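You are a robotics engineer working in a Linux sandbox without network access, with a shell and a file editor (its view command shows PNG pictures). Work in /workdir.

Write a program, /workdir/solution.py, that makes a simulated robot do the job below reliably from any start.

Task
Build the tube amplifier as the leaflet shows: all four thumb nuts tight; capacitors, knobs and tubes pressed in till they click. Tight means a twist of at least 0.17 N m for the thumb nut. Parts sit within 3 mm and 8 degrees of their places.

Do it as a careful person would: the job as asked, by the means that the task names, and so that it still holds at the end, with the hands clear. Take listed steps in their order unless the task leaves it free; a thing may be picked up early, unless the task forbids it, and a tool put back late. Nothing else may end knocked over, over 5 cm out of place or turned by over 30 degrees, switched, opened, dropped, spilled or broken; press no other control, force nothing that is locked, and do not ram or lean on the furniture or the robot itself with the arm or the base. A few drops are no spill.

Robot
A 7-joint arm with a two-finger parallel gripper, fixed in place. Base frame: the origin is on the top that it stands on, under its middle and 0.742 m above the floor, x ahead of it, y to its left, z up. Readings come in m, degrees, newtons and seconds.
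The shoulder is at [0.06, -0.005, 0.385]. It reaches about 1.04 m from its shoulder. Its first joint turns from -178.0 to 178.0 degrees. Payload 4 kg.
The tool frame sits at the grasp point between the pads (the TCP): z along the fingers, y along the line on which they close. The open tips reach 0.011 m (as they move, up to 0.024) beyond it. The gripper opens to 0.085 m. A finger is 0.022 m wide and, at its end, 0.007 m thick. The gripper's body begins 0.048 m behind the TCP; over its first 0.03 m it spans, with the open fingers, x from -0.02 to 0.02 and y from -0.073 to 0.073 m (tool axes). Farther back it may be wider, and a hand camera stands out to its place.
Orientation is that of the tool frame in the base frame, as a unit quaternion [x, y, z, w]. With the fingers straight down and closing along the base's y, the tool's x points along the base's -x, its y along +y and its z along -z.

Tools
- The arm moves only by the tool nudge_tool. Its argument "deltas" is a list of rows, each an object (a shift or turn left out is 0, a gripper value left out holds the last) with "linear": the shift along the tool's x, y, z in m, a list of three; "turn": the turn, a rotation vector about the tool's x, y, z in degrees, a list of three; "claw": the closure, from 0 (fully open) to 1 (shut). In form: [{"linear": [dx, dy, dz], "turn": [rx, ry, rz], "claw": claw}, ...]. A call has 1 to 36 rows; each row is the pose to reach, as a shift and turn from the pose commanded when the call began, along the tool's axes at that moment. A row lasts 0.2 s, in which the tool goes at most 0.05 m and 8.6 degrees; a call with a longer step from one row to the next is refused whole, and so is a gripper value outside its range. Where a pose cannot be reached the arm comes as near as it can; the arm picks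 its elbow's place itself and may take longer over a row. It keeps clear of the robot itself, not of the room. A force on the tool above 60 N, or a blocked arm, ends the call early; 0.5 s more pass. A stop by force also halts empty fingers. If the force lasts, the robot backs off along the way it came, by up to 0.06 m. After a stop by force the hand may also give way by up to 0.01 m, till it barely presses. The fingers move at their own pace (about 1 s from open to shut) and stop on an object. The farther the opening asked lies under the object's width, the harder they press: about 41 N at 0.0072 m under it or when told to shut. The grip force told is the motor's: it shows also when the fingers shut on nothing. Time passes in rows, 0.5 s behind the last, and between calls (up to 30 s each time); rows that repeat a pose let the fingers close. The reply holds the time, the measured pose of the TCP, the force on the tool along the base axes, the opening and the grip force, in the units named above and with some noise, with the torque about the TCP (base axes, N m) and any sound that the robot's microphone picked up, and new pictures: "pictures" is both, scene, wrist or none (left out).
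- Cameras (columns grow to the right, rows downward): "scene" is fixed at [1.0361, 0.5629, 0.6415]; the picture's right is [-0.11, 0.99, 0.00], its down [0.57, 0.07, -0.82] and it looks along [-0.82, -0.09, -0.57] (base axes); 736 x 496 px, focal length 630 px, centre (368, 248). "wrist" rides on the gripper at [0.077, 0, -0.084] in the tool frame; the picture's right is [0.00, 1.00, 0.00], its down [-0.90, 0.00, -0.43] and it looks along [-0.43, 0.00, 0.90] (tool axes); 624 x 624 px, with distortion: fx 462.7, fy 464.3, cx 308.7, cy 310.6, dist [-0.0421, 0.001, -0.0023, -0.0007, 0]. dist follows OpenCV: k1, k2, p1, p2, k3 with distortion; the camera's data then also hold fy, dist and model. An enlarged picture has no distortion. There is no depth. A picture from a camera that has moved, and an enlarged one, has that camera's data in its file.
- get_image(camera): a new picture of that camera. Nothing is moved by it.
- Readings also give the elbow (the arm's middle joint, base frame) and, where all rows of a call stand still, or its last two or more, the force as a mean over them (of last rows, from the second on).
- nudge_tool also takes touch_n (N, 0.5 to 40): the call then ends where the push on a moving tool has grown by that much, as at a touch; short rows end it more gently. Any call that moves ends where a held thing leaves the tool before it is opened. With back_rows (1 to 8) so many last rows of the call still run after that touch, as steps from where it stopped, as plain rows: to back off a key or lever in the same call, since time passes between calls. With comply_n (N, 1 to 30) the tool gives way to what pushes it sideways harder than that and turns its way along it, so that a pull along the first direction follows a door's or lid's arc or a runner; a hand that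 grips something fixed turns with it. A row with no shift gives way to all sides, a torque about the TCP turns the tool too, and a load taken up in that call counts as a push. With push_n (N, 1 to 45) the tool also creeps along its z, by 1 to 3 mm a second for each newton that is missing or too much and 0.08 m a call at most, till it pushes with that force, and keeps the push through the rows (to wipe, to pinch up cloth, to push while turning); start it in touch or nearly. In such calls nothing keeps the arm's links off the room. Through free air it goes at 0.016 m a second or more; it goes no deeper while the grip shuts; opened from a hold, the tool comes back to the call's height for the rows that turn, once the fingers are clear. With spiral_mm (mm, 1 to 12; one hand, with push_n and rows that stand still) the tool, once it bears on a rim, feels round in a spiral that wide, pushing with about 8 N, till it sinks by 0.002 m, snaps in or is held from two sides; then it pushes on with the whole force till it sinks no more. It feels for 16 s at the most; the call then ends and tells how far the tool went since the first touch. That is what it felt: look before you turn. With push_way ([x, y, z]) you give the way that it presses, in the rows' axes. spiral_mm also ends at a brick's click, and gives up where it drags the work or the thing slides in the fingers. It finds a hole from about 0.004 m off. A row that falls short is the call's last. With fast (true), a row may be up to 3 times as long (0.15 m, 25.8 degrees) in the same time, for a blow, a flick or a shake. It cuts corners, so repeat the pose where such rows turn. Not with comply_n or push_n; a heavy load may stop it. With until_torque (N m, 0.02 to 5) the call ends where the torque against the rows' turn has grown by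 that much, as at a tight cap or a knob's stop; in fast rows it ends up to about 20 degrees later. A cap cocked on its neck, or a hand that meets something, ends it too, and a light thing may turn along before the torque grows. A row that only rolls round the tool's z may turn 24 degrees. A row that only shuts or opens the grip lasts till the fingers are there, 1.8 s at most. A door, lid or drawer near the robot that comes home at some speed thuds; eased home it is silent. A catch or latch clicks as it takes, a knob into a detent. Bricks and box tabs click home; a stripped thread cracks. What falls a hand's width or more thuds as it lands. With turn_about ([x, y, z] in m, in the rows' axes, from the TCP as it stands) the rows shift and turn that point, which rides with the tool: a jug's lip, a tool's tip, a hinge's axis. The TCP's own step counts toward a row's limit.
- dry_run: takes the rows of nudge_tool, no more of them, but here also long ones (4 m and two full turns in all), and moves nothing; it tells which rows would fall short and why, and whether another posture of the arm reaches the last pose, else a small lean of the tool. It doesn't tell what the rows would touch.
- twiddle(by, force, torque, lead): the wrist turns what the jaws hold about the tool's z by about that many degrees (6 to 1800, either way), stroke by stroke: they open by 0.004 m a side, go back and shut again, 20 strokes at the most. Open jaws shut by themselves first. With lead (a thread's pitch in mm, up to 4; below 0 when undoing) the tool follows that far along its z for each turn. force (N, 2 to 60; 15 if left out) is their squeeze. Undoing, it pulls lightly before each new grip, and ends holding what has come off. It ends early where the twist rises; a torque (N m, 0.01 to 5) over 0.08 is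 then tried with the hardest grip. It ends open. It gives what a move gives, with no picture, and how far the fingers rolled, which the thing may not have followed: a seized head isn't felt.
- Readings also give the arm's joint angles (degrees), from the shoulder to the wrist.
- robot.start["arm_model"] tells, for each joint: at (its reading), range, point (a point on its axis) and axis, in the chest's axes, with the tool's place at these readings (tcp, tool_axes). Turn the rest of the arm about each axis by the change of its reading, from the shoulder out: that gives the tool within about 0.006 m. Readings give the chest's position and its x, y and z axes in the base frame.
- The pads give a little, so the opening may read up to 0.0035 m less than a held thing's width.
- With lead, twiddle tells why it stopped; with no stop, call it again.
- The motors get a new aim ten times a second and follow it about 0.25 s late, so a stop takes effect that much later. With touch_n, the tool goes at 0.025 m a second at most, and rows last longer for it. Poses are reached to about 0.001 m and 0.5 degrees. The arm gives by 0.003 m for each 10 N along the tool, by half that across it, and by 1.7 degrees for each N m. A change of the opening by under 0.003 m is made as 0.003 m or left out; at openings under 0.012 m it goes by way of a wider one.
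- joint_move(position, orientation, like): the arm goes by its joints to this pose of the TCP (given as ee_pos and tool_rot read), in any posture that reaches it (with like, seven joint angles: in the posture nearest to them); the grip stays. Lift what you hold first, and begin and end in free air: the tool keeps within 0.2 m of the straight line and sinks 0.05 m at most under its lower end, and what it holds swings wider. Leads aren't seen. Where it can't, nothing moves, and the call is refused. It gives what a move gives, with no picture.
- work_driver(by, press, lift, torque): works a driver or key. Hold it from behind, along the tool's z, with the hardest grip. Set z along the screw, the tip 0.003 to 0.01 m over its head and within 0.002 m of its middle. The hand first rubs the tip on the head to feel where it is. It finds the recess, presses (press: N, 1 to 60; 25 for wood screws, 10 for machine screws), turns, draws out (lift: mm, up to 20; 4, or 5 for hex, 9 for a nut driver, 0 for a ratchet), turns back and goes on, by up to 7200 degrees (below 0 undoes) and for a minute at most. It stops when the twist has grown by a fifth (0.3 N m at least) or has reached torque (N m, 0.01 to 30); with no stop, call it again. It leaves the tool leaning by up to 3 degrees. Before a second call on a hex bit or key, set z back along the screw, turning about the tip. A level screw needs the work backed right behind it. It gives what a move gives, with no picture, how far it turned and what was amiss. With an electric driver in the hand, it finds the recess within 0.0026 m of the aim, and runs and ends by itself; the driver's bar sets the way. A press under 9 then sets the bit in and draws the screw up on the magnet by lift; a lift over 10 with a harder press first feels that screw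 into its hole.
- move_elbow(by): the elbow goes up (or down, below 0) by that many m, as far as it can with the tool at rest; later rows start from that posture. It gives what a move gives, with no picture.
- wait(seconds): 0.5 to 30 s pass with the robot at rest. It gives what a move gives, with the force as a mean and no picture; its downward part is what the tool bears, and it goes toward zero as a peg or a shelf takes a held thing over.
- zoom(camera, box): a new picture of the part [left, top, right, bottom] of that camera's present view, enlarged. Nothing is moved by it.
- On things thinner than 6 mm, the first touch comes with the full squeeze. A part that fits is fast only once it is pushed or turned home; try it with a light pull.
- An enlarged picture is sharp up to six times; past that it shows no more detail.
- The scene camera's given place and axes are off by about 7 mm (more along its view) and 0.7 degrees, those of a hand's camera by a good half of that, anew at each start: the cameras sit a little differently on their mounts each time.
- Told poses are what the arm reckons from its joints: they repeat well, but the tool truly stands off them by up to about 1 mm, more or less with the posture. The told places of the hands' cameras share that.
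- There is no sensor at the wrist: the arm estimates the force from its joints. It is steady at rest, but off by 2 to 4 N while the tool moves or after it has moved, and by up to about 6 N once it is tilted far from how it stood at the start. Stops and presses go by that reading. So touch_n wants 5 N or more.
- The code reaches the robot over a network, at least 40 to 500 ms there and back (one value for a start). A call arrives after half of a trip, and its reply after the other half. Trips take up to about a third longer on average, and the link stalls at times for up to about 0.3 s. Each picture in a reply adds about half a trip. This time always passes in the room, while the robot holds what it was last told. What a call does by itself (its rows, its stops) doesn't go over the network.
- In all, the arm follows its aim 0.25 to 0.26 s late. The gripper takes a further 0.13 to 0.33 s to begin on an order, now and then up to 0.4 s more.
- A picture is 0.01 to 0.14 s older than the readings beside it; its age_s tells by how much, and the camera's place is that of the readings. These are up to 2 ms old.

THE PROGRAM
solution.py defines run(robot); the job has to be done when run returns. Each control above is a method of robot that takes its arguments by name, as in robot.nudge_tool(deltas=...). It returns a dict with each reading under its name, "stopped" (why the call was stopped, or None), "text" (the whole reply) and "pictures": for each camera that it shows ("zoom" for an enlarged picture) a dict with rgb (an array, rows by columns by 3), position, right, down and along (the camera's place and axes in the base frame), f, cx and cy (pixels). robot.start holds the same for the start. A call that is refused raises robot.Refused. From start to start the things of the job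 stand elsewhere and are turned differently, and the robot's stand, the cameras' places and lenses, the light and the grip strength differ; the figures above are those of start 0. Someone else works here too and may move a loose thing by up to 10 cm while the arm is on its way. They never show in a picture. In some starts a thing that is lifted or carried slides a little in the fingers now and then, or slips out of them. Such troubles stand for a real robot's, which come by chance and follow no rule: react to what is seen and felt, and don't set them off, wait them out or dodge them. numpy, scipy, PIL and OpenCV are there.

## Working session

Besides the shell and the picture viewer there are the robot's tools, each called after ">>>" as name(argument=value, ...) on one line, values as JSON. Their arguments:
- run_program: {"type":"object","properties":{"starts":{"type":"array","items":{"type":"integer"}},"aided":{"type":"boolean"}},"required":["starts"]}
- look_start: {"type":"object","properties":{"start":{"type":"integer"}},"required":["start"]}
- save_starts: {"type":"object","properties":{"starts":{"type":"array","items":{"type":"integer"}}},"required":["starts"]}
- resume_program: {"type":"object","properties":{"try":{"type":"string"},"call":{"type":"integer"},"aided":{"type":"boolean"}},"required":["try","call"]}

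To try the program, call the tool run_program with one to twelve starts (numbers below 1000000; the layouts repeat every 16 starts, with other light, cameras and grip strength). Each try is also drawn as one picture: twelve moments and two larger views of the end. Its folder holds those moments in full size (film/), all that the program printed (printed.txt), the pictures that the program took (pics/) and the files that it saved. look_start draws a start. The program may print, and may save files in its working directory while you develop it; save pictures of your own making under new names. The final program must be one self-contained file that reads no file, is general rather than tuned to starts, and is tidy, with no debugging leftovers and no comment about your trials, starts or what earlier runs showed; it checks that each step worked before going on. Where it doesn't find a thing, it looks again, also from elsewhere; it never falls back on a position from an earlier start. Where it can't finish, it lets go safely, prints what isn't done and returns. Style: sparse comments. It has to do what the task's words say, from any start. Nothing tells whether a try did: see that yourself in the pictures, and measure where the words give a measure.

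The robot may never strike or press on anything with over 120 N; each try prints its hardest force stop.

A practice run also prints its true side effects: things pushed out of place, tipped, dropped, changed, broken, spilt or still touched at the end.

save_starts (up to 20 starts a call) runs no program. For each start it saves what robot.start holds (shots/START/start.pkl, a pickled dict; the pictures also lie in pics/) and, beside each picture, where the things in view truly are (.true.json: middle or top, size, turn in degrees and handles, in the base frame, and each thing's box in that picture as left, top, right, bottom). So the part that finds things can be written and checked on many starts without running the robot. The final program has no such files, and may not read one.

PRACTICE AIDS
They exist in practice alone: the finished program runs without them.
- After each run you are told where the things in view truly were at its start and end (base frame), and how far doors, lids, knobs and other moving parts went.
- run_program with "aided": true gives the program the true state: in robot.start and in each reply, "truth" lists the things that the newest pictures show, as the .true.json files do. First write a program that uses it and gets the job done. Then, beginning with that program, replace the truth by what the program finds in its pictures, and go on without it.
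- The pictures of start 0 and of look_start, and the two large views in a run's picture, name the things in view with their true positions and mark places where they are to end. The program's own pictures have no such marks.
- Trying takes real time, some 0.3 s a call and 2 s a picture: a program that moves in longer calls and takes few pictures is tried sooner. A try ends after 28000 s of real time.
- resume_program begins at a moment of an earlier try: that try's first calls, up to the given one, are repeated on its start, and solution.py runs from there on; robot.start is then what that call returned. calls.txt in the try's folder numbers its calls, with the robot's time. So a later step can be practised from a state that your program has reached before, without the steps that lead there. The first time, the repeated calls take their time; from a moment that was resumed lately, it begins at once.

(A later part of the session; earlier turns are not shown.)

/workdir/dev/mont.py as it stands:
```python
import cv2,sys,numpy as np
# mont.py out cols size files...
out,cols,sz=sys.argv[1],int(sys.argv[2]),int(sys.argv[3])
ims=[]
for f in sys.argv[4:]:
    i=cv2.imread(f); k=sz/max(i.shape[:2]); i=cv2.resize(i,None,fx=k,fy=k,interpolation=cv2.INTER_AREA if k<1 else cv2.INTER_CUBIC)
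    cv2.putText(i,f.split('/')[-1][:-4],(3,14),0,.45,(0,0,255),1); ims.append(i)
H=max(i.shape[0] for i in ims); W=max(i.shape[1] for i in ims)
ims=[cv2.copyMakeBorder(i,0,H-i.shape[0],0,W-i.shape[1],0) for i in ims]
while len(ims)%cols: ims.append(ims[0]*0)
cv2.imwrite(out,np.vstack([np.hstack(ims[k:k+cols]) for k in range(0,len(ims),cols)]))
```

View /workdir/dev/m0.png

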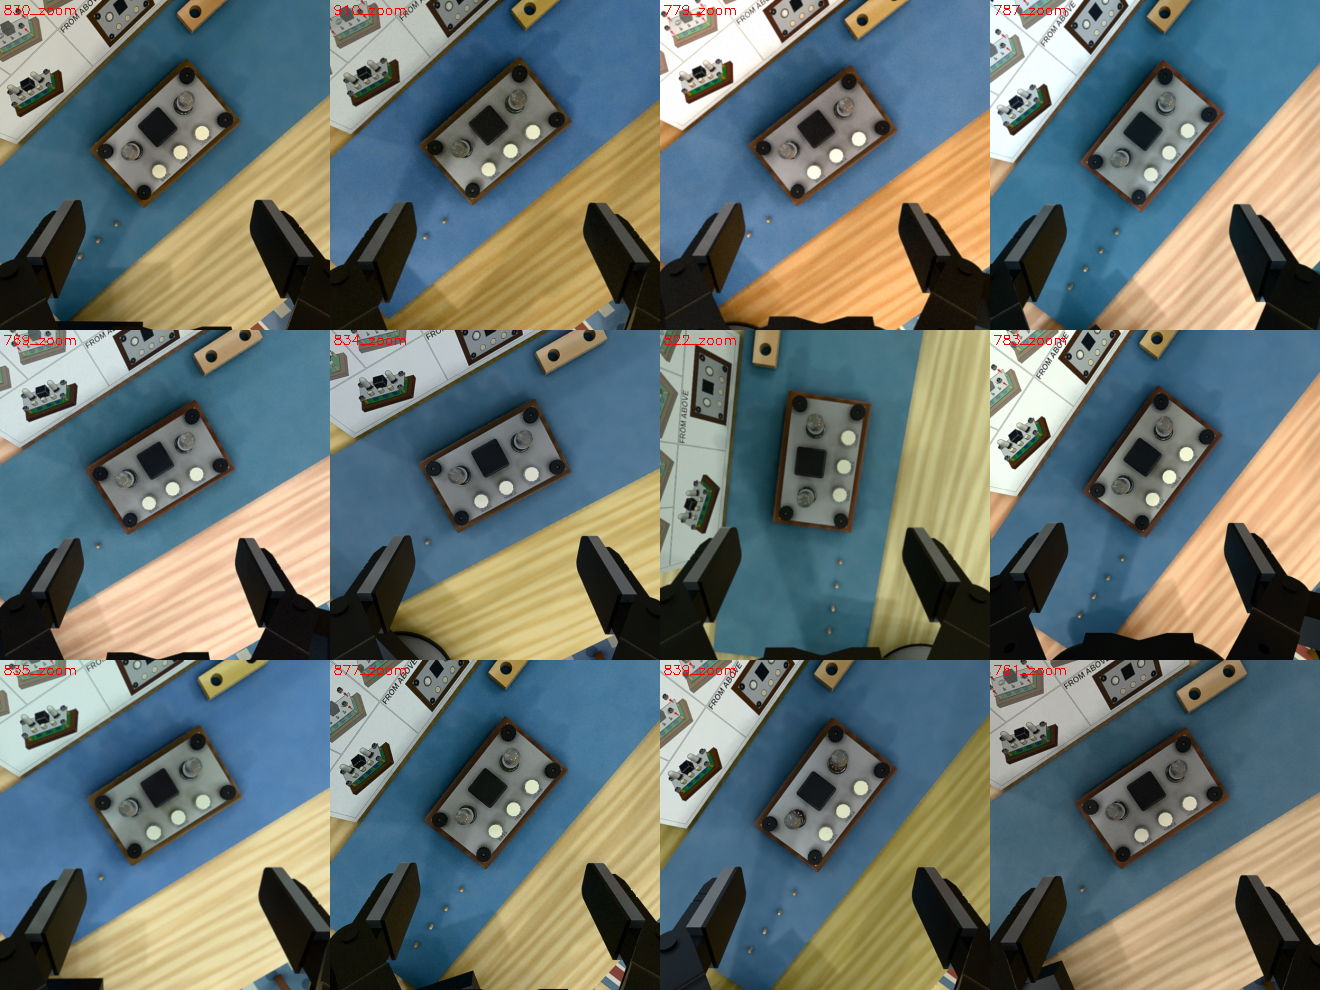

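>>> run_program(starts=[3204,3206,3212,3215,4813,4829,4801,4811,4800,4808,4814,4807])

```text
start 3204: the program ran to its end; ended at 2043 s after 747 calls; force stops 0; side effects: none; picture: runs/054_start3204/film.png
truly, at the start (base frame, m): amplifier plinth middle [0.48, 0.198, 0.039], turned -13.0 degrees; circuit board middle [0.242, 0.324, 0.025], turned -13.0 degrees; cover plate middle [0.747, 0.154, 0.021], turned -13.0 degrees; brass spacer middle [0.139, 0.208, 0.016], turned -13.0 degrees; brass spacer middle [0.188, 0.197, 0.016], turned -13.0 degrees; brass spacer middle [0.281, 0.069, 0.007], turned 79.0 degrees; brass spacer middle [0.43, -0.022, 0.007], turned 10.0 degrees; capacitor middle [0.441, 0.349, 0.011], turned 99.0 degrees; capacitor middle [0.608, 0.305, 0.011], turned -135.0 degrees; thumb nut middle [0.624, -0.031, -0.001], turned 37.0 degrees; thumb nut middle [0.732, 0.003, 0.008], turned -62.0 degrees; thumb nut middle [0.712, -0.1, -0.001], turned -107.0 degrees; thumb nut middle [0.668, 0.013, 0.008], turned 166.0 degrees; amplifier tube middle [0.554, 0.305, 0.016], turned -52.0 degrees; amplifier tube middle [0.78, 0.298, 0.016], turned 152.0 degrees; control knob middle [0.55, 0.019, 0.006], turned 111.0 degrees
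truly, at the end (base frame, m): amplifier plinth middle [0.481, 0.198, 0.039], turned -13.0 degrees; circuit board middle [0.481, 0.199, 0.056], turned -13.0 degrees; cover plate middle [0.481, 0.198, 0.082], turned -13.0 degrees; brass spacer middle [0.577, 0.225, 0.05], turned -41.0 degrees; brass spacer middle [0.557, 0.135, 0.05], turned 36.0 degrees; thumb nut middle [0.557, 0.134, 0.073], turned 43.0 degrees; thumb nut middle [0.577, 0.224, 0.073], turned -53.0 degrees; thumb nut middle [0.405, 0.263, 0.073], turned -69.0 degrees; thumb nut middle [0.385, 0.173, 0.073], turned -179.0 degrees; amplifier tube middle [0.539, 0.202, 0.094], turned 36.0 degrees; amplifier tube middle [0.431, 0.226, 0.094], turned 141.0 degrees; control knob middle [0.43, 0.173, 0.077], turned -122.0 degrees; control knob middle [0.517, 0.154, 0.077], turned -153.0 degrees; control knob middle [0.474, 0.163, 0.077], turned -141.0 degrees; project board middle [0.483, 0.208, 0.004], turned -13.0 degrees; amplifier leaflet middle [0.54, 0.466, 0.126], turned -13.0 degrees
The amplifier is built.

start 3206: the program ran to its end; ended at 1898 s after 726 calls; force stops 0; side effects: none; picture: runs/054_start3206/film.png
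truly, at the start (base frame, m): amplifier plinth middle [0.493, 0.274, 0.044], turned -5.0 degrees; circuit board middle [0.239, 0.364, 0.03], turned -5.0 degrees; cover plate middle [0.763, 0.267, 0.026], turned -5.0 degrees; brass spacer middle [0.154, 0.235, 0.021], turned -5.0 degrees; brass spacer middle [0.204, 0.231, 0.021], turned -5.0 degrees; brass spacer middle [0.369, 0.072, 0.012], turned -41.0 degrees; brass spacer middle [0.34, 0.095, 0.012], turned -2.0 degrees; capacitor middle [0.538, 0.384, 0.016], turned -149.0 degrees; capacitor middle [0.635, 0.402, 0.016], turned -123.0 degrees; thumb nut middle [0.641, 0.156, 0.013], turned -28.0 degrees; thumb nut middle [0.711, 0.004, 0.004], turned -95.0 degrees; thumb nut middle [0.732, 0.108, 0.013], turned -4.0 degrees; thumb nut middle [0.879, 0.12, 0.013], turned 113.0 degrees; amplifier tube middle [0.687, 0.384, 0.045], turned -5.0 degrees; amplifier tube middle [0.769, 0.417, 0.02], turned 2.0 degrees; control knob middle [0.354, 0.116, 0.009], turned 179.0 degrees
truly, at the end (base frame, m): amplifier plinth middle [0.493, 0.274, 0.044], turned -5.0 degrees; circuit board middle [0.493, 0.273, 0.061], turned -4.0 degrees; cover plate middle [0.493, 0.274, 0.087], turned -5.0 degrees; thumb nut middle [0.409, 0.326, 0.077], turned -30.0 degrees; thumb nut middle [0.577, 0.221, 0.078], turned -81.0 degrees; thumb nut middle [0.585, 0.312, 0.077], turned -40.0 degrees; thumb nut middle [0.402, 0.235, 0.078], turned 133.0 degrees; amplifier tube middle [0.549, 0.285, 0.099], turned -16.0 degrees; amplifier tube middle [0.439, 0.293, 0.099], turned 104.0 degrees; control knob middle [0.445, 0.241, 0.082], turned -19.0 degrees; control knob middle [0.49, 0.237, 0.082], turned -176.0 degrees; control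 knob middle [0.535, 0.234, 0.082], turned -104.0 degrees; project board middle [0.494, 0.284, 0.009], turned -5.0 degrees; amplifier leaflet middle [0.515, 0.548, 0.131], turned -5.0 degrees
The amplifier is built.

start 3212: the program ran to its end; ended at 2143 s after 784 calls; force stops 0; side effects: none; picture: runs/054_start3212/film.png
truly, at the start (base frame, m): amplifier plinth middle [0.427, 0.362, 0.044], turned 9.0 degrees; circuit board middle [0.159, 0.391, 0.03], turned 9.0 degrees; cover plate middle [0.691, 0.418, 0.026], turned 9.0 degrees; brass spacer middle [0.106, 0.246, 0.021], turned 9.0 degrees; brass spacer middle [0.155, 0.254, 0.021], turned 9.0 degrees; brass spacer middle [0.293, 0.284, 0.021], turned 22.0 degrees; brass spacer middle [0.404, 0.114, 0.012], turned 136.0 degrees; capacitor middle [0.269, 0.484, 0.016], turned 175.0 degrees; capacitor middle [0.463, 0.471, 0.016], turned -49.0 degrees; thumb nut middle [0.636, 0.141, 0.004], turned 30.0 degrees; thumb nut middle [0.765, 0.226, 0.004], turned 168.0 degrees; thumb nut middle [0.786, 0.3, 0.013], turned -112.0 degrees; thumb nut middle [0.706, 0.193, 0.004], turned -106.0 degrees; amplifier tube middle [0.548, 0.519, 0.021], turned -166.0 degrees; amplifier tube middle [0.713, 0.588, 0.017], turned 58.0 degrees; control knob middle [0.33, 0.233, 0.016], turned -33.0 degrees
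truly, at the end (base frame, m): amplifier plinth middle [0.427, 0.362, 0.044], turned 9.0 degrees; circuit board middle [0.427, 0.363, 0.061], turned 9.0 degrees; cover plate middle [0.427, 0.362, 0.087], turned 9.0 degrees; thumb nut middle [0.347, 0.303, 0.078], turned 96.0 degrees; thumb nut middle [0.521, 0.33, 0.078], turned 173.0 degrees; thumb nut middle [0.507, 0.421, 0.078], turned -161.0 degrees; thumb nut middle [0.333, 0.394, 0.078], turned -72.0 degrees; amplifier tube middle [0.479, 0.387, 0.099], turned 78.0 degrees; amplifier tube middle [0.371, 0.37, 0.099], turned -157.0 degrees; control knob middle [0.477, 0.334, 0.082], turned -73.0 degrees; control knob middle [0.388, 0.32, 0.082], turned 173.0 degrees; control knob middle [0.433, 0.327, 0.082], turned 72.0 degrees; project board middle [0.425, 0.372, 0.009], turned 9.0 degrees; amplifier leaflet middle [0.384, 0.633, 0.131], turned 9.0 degrees
thumb nut: the fingers have missed the thumb nut
The amplifier is built.

start 3215: the program ran to its end; ended at 1935 s after 722 calls; force stops 0; side effects: none; picture: runs/054_start3215/film.png
truly, at the start (base frame, m): amplifier plinth middle [0.45, 0.268, 0.042], turned 0.0 degrees; circuit board middle [0.206, 0.389, 0.029], turned -3.0 degrees; cover plate middle [0.733, 0.31, 0.024], turned -3.0 degrees; brass spacer middle [0.125, 0.258, 0.02], turned -3.0 degrees; brass spacer middle [0.175, 0.256, 0.02], turned -3.0 degrees; brass spacer middle [0.245, 0.173, 0.02], turned 116.0 degrees; brass spacer middle [0.275, 0.251, 0.02], turned -3.0 degrees; capacitor middle [0.399, 0.461, 0.015], turned -111.0 degrees; capacitor middle [0.602, 0.409, 0.015], turned 179.0 degrees; thumb nut middle [0.627, 0.068, 0.003], turned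 -33.0 degrees; thumb nut middle [0.846, 0.159, 0.012], turned -42.0 degrees; thumb nut middle [0.773, 0.137, 0.009], turned 175.0 degrees; thumb nut middle [0.73, 0.152, 0.012], turned 96.0 degrees; amplifier tube middle [0.548, 0.445, 0.019], turned 69.0 degrees; amplifier tube middle [0.723, 0.42, 0.043], turned -3.0 degrees; control knob middle [0.467, 0.095, 0.005], turned 157.0 degrees
truly, at the end (base frame, m): amplifier plinth middle [0.45, 0.268, 0.042], turned 0.0 degrees; circuit board middle [0.451, 0.268, 0.059], turned 0.0 degrees; cover plate middle [0.45, 0.268, 0.085], turned 0.0 degrees; brass spacer middle [0.538, 0.22, 0.053], turned -49.0 degrees; brass spacer middle [0.539, 0.313, 0.053], turned -39.0 degrees; thumb nut middle [0.538, 0.313, 0.076], turned -20.0 degrees; thumb nut middle [0.362, 0.222, 0.076], turned -28.0 degrees; thumb nut middle [0.538, 0.221, 0.076], turned -43.0 degrees; thumb nut middle [0.362, 0.314, 0.076], turned 79.0 degrees; amplifier tube middle [0.396, 0.284, 0.097], turned 109.0 degrees; amplifier tube middle [0.506, 0.283, 0.097], turned -6.0 degrees; control knob middle [0.45, 0.232, 0.08], turned -125.0 degrees; control knob middle [0.405, 0.232, 0.08], turned -159.0 degrees; control knob middle [0.495, 0.231, 0.08], turned -148.0 degrees; project board middle [0.463, 0.318, 0.008], turned -3.0 degrees; amplifier leaflet middle [0.475, 0.582, 0.129], turned -3.0 degrees
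The amplifier is built.

start 4813: the program ran to its end; ended at 2461 s after 801 calls; force stops 0; side effects: none; picture: runs/054_start4813/film.png
truly, at the start (base frame, m): amplifier plinth middle [0.412, 0.417, 0.039], turned 13.0 degrees; circuit board middle [0.143, 0.427, 0.025], turned 13.0 degrees; cover plate middle [0.672, 0.493, 0.021], turned 13.0 degrees; brass spacer middle [0.101, 0.278, 0.016], turned 13.0 degrees; brass spacer middle [0.149, 0.29, 0.016], turned 13.0 degrees; brass spacer middle [0.338, 0.21, 0.007], turned 68.0 degrees; brass spacer middle [0.464, 0.175, 0.007], turned -60.0 degrees; capacitor middle [0.479, 0.557, 0.011], turned 41.0 degrees; capacitor middle [0.254, 0.538, 0.011], turned -69.0 degrees; thumb nut middle [0.631, 0.298, -0.001], turned -152.0 degrees; thumb nut middle [0.639, 0.357, 0.008], turned 147.0 degrees; thumb nut middle [0.732, 0.192, -0.001], turned 6.0 degrees; thumb nut middle [0.715, 0.326, 0.005], turned -59.0 degrees; amplifier tube middle [0.423, 0.533, 0.016], turned 151.0 degrees; amplifier tube middle [0.616, 0.758, 0.007], turned 101.0 degrees; control knob middle [0.552, 0.224, 0.002], turned -130.0 degrees
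truly, at the end (base frame, m): amplifier plinth middle [0.413, 0.418, 0.039], turned 13.0 degrees; circuit board middle [0.413, 0.418, 0.056], turned 13.0 degrees; cover plate middle [0.413, 0.417, 0.082], turned 13.0 degrees; brass spacer middle [0.509, 0.393, 0.05], turned -13.0 degrees; brass spacer middle [0.489, 0.482, 0.05], turned 81.0 degrees; thumb nut middle [0.509, 0.392, 0.073], turned 139.0 degrees; thumb nut middle [0.488, 0.482, 0.073], turned 102.0 degrees; thumb nut middle [0.317, 0.443, 0.073], turned 46.0 degrees; thumb nut middle [0.337, 0.353, 0.073], turned 85.0 degrees; amplifier tube middle [0.463, 0.446, 0.094], turned -56.0 degrees; amplifier tube middle [0.356, 0.421, 0.094], turned 105.0 degrees; control knob middle [0.465, 0.393, 0.077], turned -153.0 degrees; control knob middle [0.421, 0.383, 0.077], turned 136.0 degrees; control knob middle [0.377, 0.373, 0.077], turned 52.0 degrees; project board middle [0.41, 0.427, 0.004], turned 13.0 degrees; amplifier leaflet middle [0.35, 0.685, 0.126], turned 13.0 degrees
capacitor: the capacitor is not where it was
The amplifier is built.

start 4829: the program ran to its end; ended at 2369 s after 848 calls; force stops 0; side effects: none; picture: runs/054_start4829/film.png
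truly, at the start (base frame, m): amplifier plinth middle [0.412, 0.417, 0.039], turned 13.0 degrees; circuit board middle [0.143, 0.427, 0.025], turned 13.0 degrees; cover plate middle [0.672, 0.493, 0.021], turned 13.0 degrees; brass spacer middle [0.101, 0.278, 0.016], turned 13.0 degrees; brass spacer middle [0.149, 0.29, 0.016], turned 13.0 degrees; brass spacer middle [0.338, 0.21, 0.007], turned 68.0 degrees; brass spacer middle [0.464, 0.175, 0.007], turned -60.0 degrees; capacitor middle [0.478, 0.557, 0.011], turned 41.0 degrees; capacitor middle [0.254, 0.538, 0.011], turned -69.0 degrees; thumb nut middle [0.631, 0.299, -0.001], turned -152.0 degrees; thumb nut middle [0.639, 0.357, 0.008], turned 147.0 degrees; thumb nut middle [0.731, 0.192, -0.001], turned 6.0 degrees; thumb nut middle [0.715, 0.326, 0.005], turned -59.0 degrees; amplifier tube middle [0.423, 0.533, 0.016], turned 151.0 degrees; amplifier tube middle [0.616, 0.758, 0.007], turned 101.0 degrees; control knob middle [0.552, 0.224, 0.002], turned -130.0 degrees
truly, at the end (base frame, m): amplifier plinth middle [0.413, 0.418, 0.039], turned 13.0 degrees; circuit board middle [0.413, 0.418, 0.056], turned 13.0 degrees; cover plate middle [0.413, 0.418, 0.082], turned 13.0 degrees; brass spacer middle [0.509, 0.392, 0.05], turned -26.0 degrees; brass spacer middle [0.489, 0.482, 0.05], turned -31.0 degrees; thumb nut middle [0.508, 0.392, 0.073], turned 172.0 degrees; thumb nut middle [0.488, 0.482, 0.073], turned 156.0 degrees; thumb nut middle [0.317, 0.443, 0.073], turned -3.0 degrees; thumb nut middle [0.337, 0.353, 0.073], turned 41.0 degrees; amplifier tube middle [0.463, 0.446, 0.094], turned -56.0 degrees; amplifier tube middle [0.356, 0.422, 0.094], turned -93.0 degrees; control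 knob middle [0.421, 0.383, 0.077], turned -49.0 degrees; control knob middle [0.465, 0.393, 0.077], turned 41.0 degrees; control knob middle [0.377, 0.373, 0.077], turned 63.0 degrees; project board middle [0.41, 0.428, 0.004], turned 13.0 degrees; amplifier leaflet middle [0.35, 0.685, 0.126], turned 13.0 degrees
tube: the tube does not sit in the fingers as it should
tube: the tube slides in the fingers
The amplifier is built.

start 4801: the program ran to its end; ended at 52 s after 24 calls; force stops 0; side effects: none; picture: runs/054_start4801/film.png
truly, at the start (base frame, m): amplifier plinth middle [0.504, 0.316, 0.037], turned 0.0 degrees; circuit board middle [0.243, 0.384, 0.023], turned 0.0 degrees; cover plate middle [0.773, 0.333, 0.019], turned 0.0 degrees; brass spacer middle [0.169, 0.248, 0.014], turned 0.0 degrees; brass spacer middle [0.219, 0.249, 0.014], turned 0.0 degrees; brass spacer middle [0.308, 0.149, 0.005], turned -154.0 degrees; brass spacer middle [0.649, 0.088, 0.005], turned 176.0 degrees; capacitor middle [0.391, 0.427, 0.009], turned -88.0 degrees; capacitor middle [0.607, 0.429, 0.009], turned 60.0 degrees; thumb nut middle [0.676, 0.157, 0.002], turned -149.0 degrees; thumb nut middle [0.908, 0.154, -0.003], turned -113.0 degrees; thumb nut middle [0.75, -0.001, -0.003], turned -178.0 degrees; thumb nut middle [0.744, 0.095, -0.003], turned 22.0 degrees; amplifier tube middle [0.546, 0.463, 0.014], turned -156.0 degrees; amplifier tube middle [0.758, 0.443, 0.038], turned 0.0 degrees; control knob middle [0.434, 0.17, 0.009], turned 149.0 degrees
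truly, at the end (base frame, m): amplifier plinth middle [0.504, 0.316, 0.037], turned 0.0 degrees; circuit board middle [0.243, 0.384, 0.023], turned 0.0 degrees; cover plate middle [0.773, 0.333, 0.019], turned 0.0 degrees; brass spacer middle [0.169, 0.248, 0.014], turned 0.0 degrees; brass spacer middle [0.219, 0.249, 0.014], turned 0.0 degrees; brass spacer middle [0.308, 0.149, 0.005], turned -154.0 degrees; brass spacer middle [0.649, 0.088, 0.005], turned 176.0 degrees; capacitor middle [0.391, 0.427, 0.009], turned -88.0 degrees; capacitor middle [0.607, 0.429, 0.009], turned 60.0 degrees; thumb nut middle [0.676, 0.157, 0.002], turned -149.0 degrees; thumb nut middle [0.908, 0.154, -0.003], turned -113.0 degrees; thumb nut middle [0.75, -0.001, -0.003], turned -178.0 degrees; thumb nut middle [0.744, 0.095, -0.003], turned 22.0 degrees; amplifier tube middle [0.546, 0.463, 0.014], turned -156.0 degrees; amplifier tube middle [0.758, 0.443, 0.038], turned 0.0 degrees; control knob middle [0.434, 0.17, 0.009], turned 149.0 degrees
survey: the mat is not to be seen
survey: the mat is not to be seen
survey: the mat is not to be seen
Not done: circuit board, capacitor, capacitor, spacer, spacer, spacer, spacer, cover plate, thumb nut, thumb nut, thumb nut, thumb nut, knob, knob, knob, tube, tube

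start 4811: the program ran to its end; ended at 2094 s after 828 calls; force stops 0; side effects: none; picture: runs/054_start4811/film.png
truly, at the start (base frame, m): amplifier plinth middle [0.262, 0.495, 0.04], turned 32.0 degrees; circuit board middle [0.004, 0.419, 0.026], turned 32.0 degrees; cover plate middle [0.484, 0.649, 0.021], turned 32.0 degrees; brass spacer middle [0.01, 0.264, 0.017], turned 32.0 degrees; brass spacer middle [0.053, 0.29, 0.017], turned 32.0 degrees; brass spacer middle [0.173, 0.349, 0.017], turned -163.0 degrees; brass spacer middle [0.335, 0.226, 0.008], turned -87.0 degrees; capacitor middle [0.152, 0.391, 0.012], turned -82.0 degrees; capacitor middle [0.152, 0.546, 0.012], turned 61.0 degrees; thumb nut middle [0.515, 0.373, 0.0], turned 152.0 degrees; thumb nut middle [0.721, 0.584, 0.0], turned -166.0 degrees; thumb nut middle [0.645, 0.573, 0.009], turned -58.0 degrees; thumb nut middle [0.595, 0.48, 0.0], turned 136.0 degrees; amplifier tube middle [0.296, 0.673, 0.016], turned 66.0 degrees; amplifier tube middle [0.349, 0.812, 0.007], turned -23.0 degrees; control knob middle [0.214, 0.314, 0.011], turned 84.0 degrees
truly, at the end (base frame, m): amplifier plinth middle [0.262, 0.495, 0.04], turned 31.0 degrees; circuit board middle [0.263, 0.496, 0.057], turned 31.0 degrees; cover plate middle [0.263, 0.495, 0.083], turned 31.0 degrees; brass spacer middle [0.362, 0.502, 0.05], turned 4.0 degrees; brass spacer middle [0.313, 0.58, 0.05], turned -171.0 degrees; thumb nut middle [0.163, 0.489, 0.073], turned -174.0 degrees; thumb nut middle [0.211, 0.41, 0.073], turned -138.0 degrees; thumb nut middle [0.361, 0.502, 0.073], turned -53.0 degrees; thumb nut middle [0.313, 0.58, 0.073], turned 152.0 degrees; amplifier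 tube middle [0.301, 0.539, 0.095], turned 3.0 degrees; amplifier tube middle [0.207, 0.481, 0.095], turned -4.0 degrees; control knob middle [0.281, 0.466, 0.077], turned 136.0 degrees; control knob middle [0.32, 0.489, 0.077], turned 129.0 degrees; control knob middle [0.243, 0.442, 0.077], turned -149.0 degrees; project board middle [0.257, 0.504, 0.005], turned 32.0 degrees; amplifier leaflet middle [0.118, 0.729, 0.126], turned 32.0 degrees
knob: the knob is not where it was
tube: the tube does not sit in the fingers as it should
The amplifier is built.

start 4800: the program ran to its end; ended at 2101 s after 790 calls; force stops 0; side effects: none; picture: runs/054_start4800/film.png
truly, at the start (base frame, m): amplifier plinth middle [0.159, 0.549, 0.044], turned 42.0 degrees; circuit board middle [-0.081, 0.426, 0.03], turned 42.0 degrees; cover plate middle [0.349, 0.742, 0.026], turned 42.0 degrees; brass spacer middle [-0.009, 0.31, 0.021], turned 42.0 degrees; brass spacer middle [0.197, 0.308, 0.012], turned -108.0 degrees; brass spacer middle [0.153, 0.226, 0.012], turned -61.0 degrees; capacitor middle [-0.002, 0.593, 0.016], turned -54.0 degrees; capacitor middle [0.048, 0.623, 0.016], turned -66.0 degrees; thumb nut middle [0.405, 0.51, 0.004], turned -61.0 degrees; thumb nut middle [0.494, 0.616, 0.004], turned -53.0 degrees; thumb nut middle [0.521, 0.667, 0.01], turned 87.0 degrees; thumb nut middle [0.514, 0.544, 0.004], turned 43.0 degrees; amplifier tube middle [0.15, 0.698, 0.021], turned -103.0 degrees; amplifier tube middle [0.214, 0.858, 0.016], turned 74.0 degrees; control knob middle [0.32, 0.528, 0.016], turned 32.0 degrees; control knob middle [0.345, 0.424, 0.007], turned 155.0 degrees
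truly, at the end (base frame, m): amplifier plinth middle [0.159, 0.549, 0.044], turned 42.0 degrees; circuit board middle [0.158, 0.55, 0.061], turned 42.0 degrees; cover plate middle [0.159, 0.55, 0.087], turned 42.0 degrees; thumb nut middle [0.194, 0.642, 0.078], turned -40.0 degrees; thumb nut middle [0.255, 0.574, 0.078], turned -120.0 degrees; thumb nut middle [0.124, 0.456, 0.078], turned 169.0 degrees; thumb nut middle [0.063, 0.525, 0.078], turned 78.0 degrees; amplifier tube middle [0.189, 0.598, 0.099], turned 22.0 degrees; amplifier tube middle [0.107, 0.525, 0.099], turned 135.0 degrees; control knob middle [0.149, 0.493, 0.082], turned 38.0 degrees; control knob middle [0.216, 0.553, 0.082], turned 131.0 degrees; control knob middle [0.183, 0.523, 0.082], turned 38.0 degrees; project board middle [0.152, 0.557, 0.009], turned 42.0 degrees; amplifier leaflet middle [-0.036, 0.745, 0.131], turned 42.0 degrees
The amplifier is built.

start 4808: the program ran to its end; ended at 1993 s after 745 calls; force stops 0; side effects: none; picture: runs/054_start4808/film.png
truly, at the start (base frame, m): amplifier plinth middle [0.452, 0.296, 0.045], turned 2.0 degrees; circuit board middle [0.19, 0.357, 0.031], turned 2.0 degrees; cover plate middle [0.721, 0.321, 0.027], turned 2.0 degrees; brass spacer middle [0.119, 0.219, 0.022], turned 2.0 degrees; brass spacer middle [0.169, 0.221, 0.022], turned 2.0 degrees; brass spacer middle [0.286, 0.134, 0.013], turned 38.0 degrees; brass spacer middle [0.415, 0.084, 0.013], turned -23.0 degrees; capacitor middle [0.313, 0.403, 0.017], turned -129.0 degrees; capacitor middle [0.477, 0.427, 0.019], turned 2.0 degrees; thumb nut middle [0.613, 0.166, 0.014], turned 86.0 degrees; thumb nut middle [0.681, 0.136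, 0.005], turned -155.0 degrees; thumb nut middle [0.664, 0.069, 0.005], turned -126.0 degrees; thumb nut middle [0.792, 0.182, 0.014], turned -71.0 degrees; amplifier tube middle [0.534, 0.434, 0.022], turned -75.0 degrees; amplifier tube middle [0.786, 0.566, 0.013], turned 39.0 degrees; control knob middle [0.434, 0.17, 0.017], turned 107.0 degrees
truly, at the end (base frame, m): amplifier plinth middle [0.452, 0.296, 0.045], turned 2.0 degrees; circuit board middle [0.453, 0.297, 0.062], turned 2.0 degrees; cover plate middle [0.452, 0.296, 0.088], turned 2.0 degrees; brass spacer middle [0.538, 0.345, 0.055], turned -36.0 degrees; brass spacer middle [0.542, 0.253, 0.056], turned 43.0 degrees; thumb nut middle [0.362, 0.339, 0.079], turned 113.0 degrees; thumb nut middle [0.542, 0.253, 0.079], turned 136.0 degrees; thumb nut middle [0.538, 0.345, 0.078], turned 179.0 degrees; thumb nut middle [0.366, 0.247, 0.079], turned -1.0 degrees; amplifier tube middle [0.507, 0.315, 0.1], turned 93.0 degrees; amplifier tube middle [0.397, 0.311, 0.1], turned -103.0 degrees; control knob middle [0.499, 0.262, 0.083], turned 72.0 degrees; control knob middle [0.454, 0.261, 0.083], turned 168.0 degrees; control knob middle [0.409, 0.259, 0.083], turned 49.0 degrees; project board middle [0.452, 0.306, 0.01], turned 2.0 degrees; amplifier leaflet middle [0.442, 0.571, 0.132], turned 2.0 degrees
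tube: the tube does not sit in the fingers as it should
The amplifier is built.

start 4814: the program ran to its end; ended at 2121 s after 720 calls; force stops 0; side effects: none; picture: runs/054_start4814/film.png
truly, at the start (base frame, m): amplifier plinth middle [0.366, 0.422, 0.043], turned -167.0 degrees; circuit board middle [0.077, 0.424, 0.029], turned 12.0 degrees; cover plate middle [0.607, 0.482, 0.025], turned 12.0 degrees; brass spacer middle [0.033, 0.276, 0.02], turned 12.0 degrees; brass spacer middle [0.082, 0.286, 0.02], turned 12.0 degrees; brass spacer middle [0.376, 0.249, 0.011], turned 31.0 degrees; brass spacer middle [0.334, 0.215, 0.011], turned -10.0 degrees; capacitor middle [0.315, 0.53, 0.015], turned 109.0 degrees; capacitor middle [0.348, 0.544, 0.017], turned 12.0 degrees; thumb nut middle [0.572, 0.301, 0.009], turned -100.0 degrees; thumb nut middle [0.591, 0.372, 0.012], turned 12.0 degrees; thumb nut middle [0.682, 0.323, 0.009], turned -122.0 degrees; thumb nut middle [0.621, 0.297, 0.003], turned 94.0 degrees; amplifier tube middle [0.403, 0.566, 0.019], turned -112.0 degrees; amplifier tube middle [0.558, 0.625, 0.019], turned -171.0 degrees; control knob middle [0.441, 0.226, 0.006], turned 140.0 degrees
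truly, at the end (base frame, m): amplifier plinth middle [0.366, 0.422, 0.043], turned -167.0 degrees; circuit board middle [0.367, 0.423, 0.06], turned 14.0 degrees; cover plate middle [0.367, 0.423, 0.086], turned 14.0 degrees; brass spacer middle [0.292, 0.357, 0.053], turned -23.0 degrees; brass spacer middle [0.463, 0.398, 0.053], turned -28.0 degrees; brass spacer middle [0.442, 0.487, 0.053], turned -13.0 degrees; thumb nut middle [0.292, 0.357, 0.076], turned -141.0 degrees; thumb nut middle [0.27, 0.447, 0.076], turned -18.0 degrees; thumb nut middle [0.463, 0.398, 0.077], turned 25.0 degrees; thumb nut middle [0.441, 0.488, 0.076], turned 44.0 degrees; amplifier tube middle [0.417, 0.452, 0.098], turned -6.0 degrees; amplifier tube middle [0.31, 0.426, 0.098], turned 123.0 degrees; control knob middle [0.419, 0.399, 0.081], turned 109.0 degrees; control knob middle [0.332, 0.378, 0.081], turned 134.0 degrees; control knob middle [0.375, 0.388, 0.081], turned 60.0 degrees; project board middle [0.344, 0.421, 0.008], turned 12.0 degrees
thumb nut: the arm stopped on its way (stopped in row 7: the held thing left the tool; the commanded pose is now the measured one)
The amplifier is built.

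start 4807: the program ran to its end; ended at 1916 s after 721 calls; force stops 0; side effects: none; picture: runs/054_start4807/film.png
truly, at the start (base frame, m): amplifier plinth middle [0.447, 0.222, 0.041], turned -12.0 degrees; circuit board middle [0.206, 0.344, 0.027], turned -12.0 degrees; cover plate middle [0.714, 0.182, 0.023], turned -12.0 degrees; brass spacer middle [0.134, 0.119, 0.009], turned -154.0 degrees; brass spacer middle [0.154, 0.217, 0.018], turned -12.0 degrees; brass spacer middle [0.242, 0.038, 0.009], turned 125.0 degrees; brass spacer middle [0.463, 0.074, 0.018], turned -1.0 degrees; capacitor middle [0.415, 0.359, 0.013], turned 158.0 degrees; capacitor middle [0.366, 0.354, 0.013], turned 133.0 degrees; thumb nut middle [0.616, 0.055, 0.01], turned -178.0 degrees; thumb nut middle [0.612, -0.006, 0.001], turned -16.0 degrees; thumb nut middle [0.761, 0.046, 0.01], turned 80.0 degrees; thumb nut middle [0.715, -0.004, 0.001], turned 61.0 degrees; amplifier tube middle [0.607, 0.292, 0.017], turned 153.0 degrees; amplifier tube middle [0.828, 0.402, 0.008], turned 32.0 degrees; control knob middle [0.398, 0.007, 0.004], turned 8.0 degrees
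truly, at the end (base frame, m): amplifier plinth middle [0.446, 0.222, 0.041], turned -12.0 degrees; circuit board middle [0.446, 0.222, 0.058], turned -12.0 degrees; cover plate middle [0.446, 0.222, 0.084], turned -11.0 degrees; brass spacer middle [0.542, 0.249, 0.051], turned -27.0 degrees; brass spacer middle [0.523, 0.159, 0.051], turned 130.0 degrees; thumb nut middle [0.523, 0.159, 0.074], turned -148.0 degrees; thumb nut middle [0.37, 0.285, 0.074], turned -22.0 degrees; thumb nut middle [0.542, 0.249, 0.074], turned 91.0 degrees; thumb nut middle [0.351, 0.195, 0.074], turned 12.0 degrees; amplifier tube middle [0.503, 0.226, 0.096], turned 43.0 degrees; amplifier tube middle [0.396, 0.249, 0.096], turned -105.0 degrees; control knob middle [0.483, 0.177, 0.079], turned -14.0 degrees; control knob middle [0.439, 0.186, 0.079], turned -129.0 degrees; control knob middle [0.395, 0.196, 0.079], turned -67.0 degrees; project board middle [0.449, 0.232, 0.006], turned -12.0 degrees; amplifier leaflet middle [0.503, 0.491, 0.128], turned -12.0 degrees
The amplifier is built.
```

```bash
cd /workdir; p=runs/054_start4801/pics; ls $p/*.png | head -8; python3 dev/mont.py dev/m0.png 3 400 $(ls $p/*.png | head -6); cat src/25_finding.py
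```

```text
runs/054_start4801/pics/000_scene.png
runs/054_start4801/pics/000_wrist.png
runs/054_start4801/pics/003_zoom.png
runs/054_start4801/pics/005_zoom.png
runs/054_start4801/pics/008_zoom.png
runs/054_start4801/pics/010_zoom.png
runs/054_start4801/pics/013_zoom.png
runs/054_start4801/pics/016_zoom.png
# ---------------------------------------------------------------- finding

def tones(rgb):
    """Redness, blueness and lightness, as logarithms."""
    red, green, blue = np.moveaxis(np.log(np.asarray(rgb, np.float32) + 8), -1, 0)
    return red - green, blue - green, (red + green + blue) / 3


def blue_sheet(view):
    """The larger blue patches, each filled out to its convex hull."""
    red, blue, _ = tones(view.soft(1.5))
    bluish = (blue - red > 0.12) & (blue > -0.1) & (view.clear > 0)
    mask = (bluish & (red < 0.5 * np.percentile(np.r_[red[bluish], -1], 30))).astype(np.uint8)
    filled = np.zeros(mask.shape, np.float32)
    for contour in cv2.findContours(cv2.morphologyEx(mask, cv2.MORPH_OPEN, np.ones((3, 3))),
                                    cv2.RETR_EXTERNAL, cv2.CHAIN_APPROX_SIMPLE)[0]:
        if cv2.contourArea(contour) > 400:
            cv2.fillConvexPoly(filled, cv2.convexHull(contour), 1)
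    return filled


class Palette:
    """Judges colours against those of the mat and the table, so that the light does not matter."""

    def __init__(self, views, mat):
        colours = []
        for points in (grid(400, 150, 10), grid(400, 60, 10) + [0, -240, TABLE_TOP]):
            spots = [view.project(apply(mat, points)) for view in views]
            seen = [sample(view.rgb, pixels[view.shows(pixels)]) for view, pixels in zip(views, spots)]
            colours.append(np.transpose(tones(np.concatenate(seen))))
        coolness = colours[0] @ [-1, 1, 0]
        self.mat, self.table = np.median(colours[0][coolness > 0.15], axis=0), np.median(colours[1], axis=0)

    def likeness(self, shape, rgb):
        """How well colours suit that thing, from 0 to 1."""
        red, blue, light = tones(rgb)
        (mat_red, mat_blue, mat_light), (wood_red, wood_blue, wood_light) = self.mat, self.table
        cool = (blue - red - wood_blue + wood_red) / (mat_blue - mat_red - wood_blue + wood_red)
        yellow = max(wood_blue, mat_blue - 0.55) - blue
        margins = {
            TABLE: lambda: (blue - wood_blue + 0.45,),
            BOARD: lambda: (mat_blue - blue - 0.25, mat_red - red + 0.15),
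            PLINTH: lambda: (0.2 - cool, red - wood_red + 0.08, wood_light - light - 0.33),
            PLATE: lambda: (cool - 0.17, 0.8 - cool, red - mat_red - 0.12, wood_red - red + 0.05),
            CAPACITOR: lambda: (blue - mat_blue - 0.27, cool - 1.25),
            SPACER: lambda: (yellow - 0.45, 0.5 * yellow - red + wood_red),
            NUT: lambda: (mat_light - light - 0.55, cool + 0.4, 1.15 - cool),
            KNOB: lambda: (2 * (cool - 0.13), 0.75 - cool, light - mat_light - 0.25),
            TUBE: lambda: (red - wood_red + 0.08, wood_light - light - 0.7,
                           red - wood_red + 0.2 * (blue - wood_blue) + 0.05),
        }[shape]()
        return np.clip(0.5 + 5 * np.min(margins, axis=0), 0, 1).astype(np.float32)


def grid(half_x, half_y, step):
    x, y = np.meshgrid(*(np.arange(-(half // step), half // step + 1) * step for half in (half_x, half_y)))
    return np.stack([x, y, 0 * x], -1)


def find_rectangle(views, masks, size, frame, half, within=(), blank=0.0):
    """The level rectangle near the frame that the views' masks fill best: its pose and the share filled.

    blank is how much a part of it that no view shows counts against it.
    """
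    step = size[1] / 45
    points = apply(frame, grid(half, half, step))
    seen = np.array([view.shows(view.project(points)) for view in views])
    votes = np.array([sample(mask, view.project(points)) for view, mask in zip(views, masks)])
    mask = (votes * seen).sum(0) > 0.55 * seen.sum(0)
    for solid in within:
        mask &= solid.distance(points) < 0
    layers = np.dstack([mask, ~mask & seen.any(0)]).astype(np.float32)
    middle = len(mask) // 2
    inner = np.round(np.array(size) / step / 2 - 0.5).astype(int) * 2 + 1
    found = []
    for angle in range(-90, 90, 2):
        level = cv2.warpAffine(layers, cv2.getRotationMatrix2D((middle, middle), angle, 1), mask.shape)
        inside, whole = (cv2.boxFilter(level, -1, tuple(box.tolist()), normalize=False, borderType=cv2.BORDER_CONSTANT)
                         for box in (inner, inner + 10))
        score = inside @ [blank + 1, blank - 1] + (whole - inside) @ [-1, 0.3]
        row, column = np.unravel_index(score.argmax(), score.shape)
        found.append((score.max(), angle, column - middle, row - middle, inside[row, column, 0] / inner.prod()))
    _, angle, x, y, share = max(found)
    return frame @ turned(angle * Z) @ pose([x * step, y * step, 0]), share


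def tilt_rectangle(views, masks, size, T):
    """The pose near T, at any height and tilt, at which a rectangle best bounds what the views' masks mark."""
    edge, _, out = border(0, 0, *size, 0, 12)
    masks = [cv2.GaussianBlur(mask, (0, 0), 3) for mask in masks]
    draw = np.random.default_rng(0).multivariate_normal
    middle, spread = np.zeros(6), np.diag([20, 20, 30, 18, 18, 15]) ** 2
    for reach in np.geomspace(20, 4, 14):
        x = draw(middle, spread, 1500)
        turns = np.swapaxes(rot(x[:, 3:]) @ T[:3, :3], 1, 2)
        inner, outer = (T[:3, 3] + x[:, None, :3] + (edge + way * out) @ turns for way in (-reach, reach))
        scores = sum((sample(mask, view.project(inner)) - sample(mask, view.project(outer)))
                     * view.shows(view.project(outer)) for view, mask in zip(views, masks))
        best = x[np.argsort(-scores.sum(1))[:120]]
        middle, spread = best.mean(0), 1.5 * np.cov(best.T)
    return nudged(T, middle)
```

View /workdir/dev/m0.png

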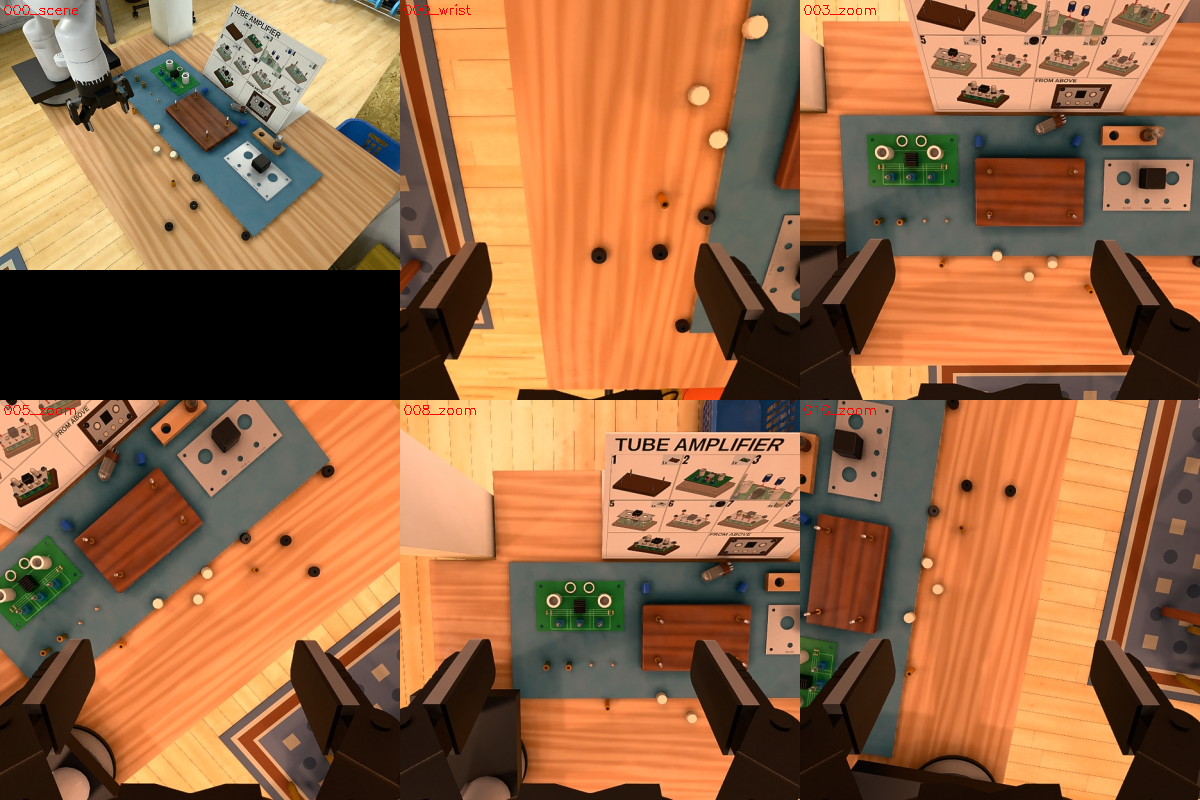

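```bash
cd /workdir; ls shots | wc -l; sed -n 1,60p src/20_vision.py; grep -n "def picture" -A22 src/30_bench.py; grep -n "def hand_blinds" -A14 src/*.py; grep -n "def pad_edges" -A12 src/*.py
```

```text
186
# ---------------------------------------------------------------- seeing

class View:
    """One picture. mount corrects the place and the lens that its camera is told to have."""

    def __init__(self, picture, mount):
        self.rgb = np.asarray(picture["rgb"], np.uint8)
        self.focal = np.array([picture["f"], picture.get("fy", picture["f"])], float)
        self.centre = np.array([picture["cx"], picture["cy"]]) - 0.5
        axes = Rotation.from_matrix(np.array([picture[key] for key in ("right", "down", "along")]).T)
        self.told = pose(1000 * np.array(picture["position"]), axes.as_matrix())
        self.clear = np.ones(self.rgb.shape[:2], np.uint8)
        self.remount(mount)

    def remount(self, mount):
        self.pose = self.told @ mount
        self.eye, self.back = self.pose[:3, 3], inverse(self.pose)

    def pixels(self, local):
        return local[..., :2] / np.maximum(local[..., 2:], 1) * self.focal + self.centre

    def project(self, points):
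        return self.pixels(apply(self.back, points))

    def scale(self, point):
        """Pixels per mm at that point."""
        return self.focal[0] / max((point - self.eye) @ self.pose[:3, 2], 1)

    @functools.lru_cache(maxsize=6)
    def soft(self, sigma):
        return cv2.GaussianBlur(self.rgb.astype(np.float32), (0, 0), sigma)

    def shows(self, pixels):
        return sample(self.clear, pixels, cv2.INTER_NEAREST, cv2.BORDER_CONSTANT) > 0

    def cover(self, corners):
        """Marks what lies behind a convex body as not seen."""
        corners = corners[(corners - self.eye) @ self.pose[:3, 2] > 0]
        if len(corners):
            hull = cv2.convexHull(np.clip(self.project(corners), -3e4, 3e4).astype(np.int32))
            cv2.fillConvexPoly(self.clear, hull, 0)

    def without(self, solids):
        view = copy.copy(self)
        view.clear = self.clear.copy()
        for solid in solids:
            view.cover(solid.skin(solid.half[0] / 2))
        view.clear = cv2.erode(view.clear, np.ones((5, 5)))
        return view


def sample(image, pixels, how=cv2.INTER_LINEAR, border=cv2.BORDER_REPLICATE):
    flat = np.asarray(pixels, np.float32).reshape(-1, 2)
    padded = np.zeros((len(flat) // 256 + 1, 256, 2), np.float32)
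    padded.reshape(-1, 2)[:len(flat)] = np.clip(flat, -3e4, 3e4)
    values = cv2.remap(image, padded, None, how, borderMode=border)
    return values.reshape(-1, *image.shape[2:])[:len(flat)].reshape(np.shape(pixels)[:-1] + image.shape[2:])


def edge_offsets(view, pixels, normals, reach):
161:    def picture(self, point=None, half=None):
162-        """A picture from the hand's camera: all that it sees, or half mm round a point."""
163-        size = np.array(self.robot.start["pictures"]["wrist"]["rgb"].shape[1::-1])
164-        mount = np.eye(4) if self.mount is None else self.mount
165-        low, span = np.zeros(2), size
166-        if half:
167-            whole = View(self.robot.start["pictures"]["wrist"], mount)
168-            local = apply(inverse(self.arm.pose @ LENS @ mount), point)
169-            span = np.clip(2 * half * whole.focal[0] / local[2], size / 6, size)
170-            low = np.clip(whole.pixels(local) - span / 2, 0, size - span)
171-        box = np.round(np.r_[low, low + span]).astype(int).tolist()
172-        view = View(self.robot.zoom(camera="wrist", box=box)["pictures"]["zoom"], mount)
173-        view.tool = view.told @ inverse(LENS)
174-        view.blinds = placed(hand_blinds(self.arm.gap), view.tool)
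175-        for solid in view.blinds:
176-            view.cover(solid.corners(10 if self.mount is None else 1))
177-        return view
178-
179-    def look(self, point, distance, wanted=Z, half=None, without=()):
180-        for goal in itertools.islice(self.viewpoints(point, distance, wanted, half is None, without), 0, 30, 10):
181-            try:
182-                self.travel(goal, None if self.held else OPEN)
183-                return self.picture(point, half)
src/10_arm.py:37:def hand_blinds(gap):
src/10_arm.py-38-    """The parts of the hand that stand in its camera's view, in the tool frame."""
src/10_arm.py-39-    half, tip = gap / 2, tip_reach(gap)
src/10_arm.py-40-    found = [block(0, 0, 44, 90, -95, -54)]
src/10_arm.py-41-    for side in (-1, 1):
src/10_arm.py-42-        found += [block(0, side * (half + 3.75), 22, 7.5, tip - 38, tip),
src/10_arm.py-43-                  block(0, side * (half + 7), 16, 14, tip - 38, tip - 5),
src/10_arm.py-44-                  block(0, side * (half + 17), 39, 34, -90, tip - 37)]
src/10_arm.py-45-    return found
src/10_arm.py-46-
src/10_arm.py-47-
src/10_arm.py-48-def pad_edges(gap):
src/10_arm.py-49-    """Points and tangents of the pads' edges that the hand's camera sees, in the tool frame."""
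src/10_arm.py-50-    lines = [((11, 1.55, -4), (11, 1.55, -35), 16), ((11, 6.65, -4), (11, 6.65, -35), 16),
src/10_arm.py-51-             ((11, 2.3, -37), (11, 6, -37), 6), ((-11, 0.05, -4), (-11, 0.05, -35), 16),
src/10_arm.py:48:def pad_edges(gap):
src/10_arm.py-49-    """Points and tangents of the pads' edges that the hand's camera sees, in the tool frame."""
src/10_arm.py-50-    lines = [((11, 1.55, -4), (11, 1.55, -35), 16), ((11, 6.65, -4), (11, 6.65, -35), 16),
src/10_arm.py-51-             ((11, 2.3, -37), (11, 6, -37), 6), ((-11, 0.05, -4), (-11, 0.05, -35), 16),
src/10_arm.py-52-             ((-8, 0.25, 0), (8, 0.25, 0), 10)]
src/10_arm.py-53-    points = np.concatenate([np.linspace(*line) for line in lines]) + [0, gap / 2, tip_reach(gap)]
src/10_arm.py-54-    tangents = np.concatenate([[unit(np.subtract(b, a))] * count for a, b, count in lines])
src/10_arm.py-55-    return tuple(np.concatenate([one, one * [1, -1, 1]]) for one in (points, tangents))
src/10_arm.py-56-
src/10_arm.py-57-
src/10_arm.py-58-def mast_room(q):
src/10_arm.py-59-    """How much room the elbow has beside the head of the mast on the robot's own stand."""
src/10_arm.py-60-    turn, lean = np.radians(q[..., 0]), np.radians(q[..., 1])
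```

>>> save_starts(starts=[7000,7001,7002,7003,7004,7005,7006,7007,7008,7009,7010,7011,7012,7013,7014,7015,7016,7017,7018,7019])

```text
shots/7000: start.pkl, pics/000_scene.true.json, pics/000_wrist.true.json
shots/7001: start.pkl, pics/000_scene.true.json, pics/000_wrist.true.json
shots/7002: start.pkl, pics/000_scene.true.json, pics/000_wrist.true.json
shots/7003: start.pkl, pics/000_scene.true.json, pics/000_wrist.true.json
shots/7004: start.pkl, pics/000_scene.true.json, pics/000_wrist.true.json
shots/7005: start.pkl, pics/000_scene.true.json, pics/000_wrist.true.json
shots/7006: start.pkl, pics/000_scene.true.json, pics/000_wrist.true.json
shots/7007: start.pkl, pics/000_scene.true.json, pics/000_wrist.true.json
shots/7008: start.pkl, pics/000_scene.true.json, pics/000_wrist.true.json
shots/7009: start.pkl, pics/000_scene.true.json, pics/000_wrist.true.json
shots/7010: start.pkl, pics/000_scene.true.json, pics/000_wrist.true.json
shots/7011: start.pkl, pics/000_scene.true.json, pics/000_wrist.true.json
shots/7012: start.pkl, pics/000_scene.true.json, pics/000_wrist.true.json
shots/7013: start.pkl, pics/000_scene.true.json, pics/000_wrist.true.json
shots/7014: start.pkl, pics/000_scene.true.json, pics/000_wrist.true.json
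shots/7015: start.pkl, pics/000_scene.true.json, pics/000_wrist.true.json
shots/7016: start.pkl, pics/000_scene.true.json, pics/000_wrist.true.json
shots/7017: start.pkl, pics/000_scene.true.json, pics/000_wrist.true.json
shots/7018: start.pkl, pics/000_scene.true.json, pics/000_wrist.true.json
shots/7019: start.pkl, pics/000_scene.true.json, pics/000_wrist.true.json
```

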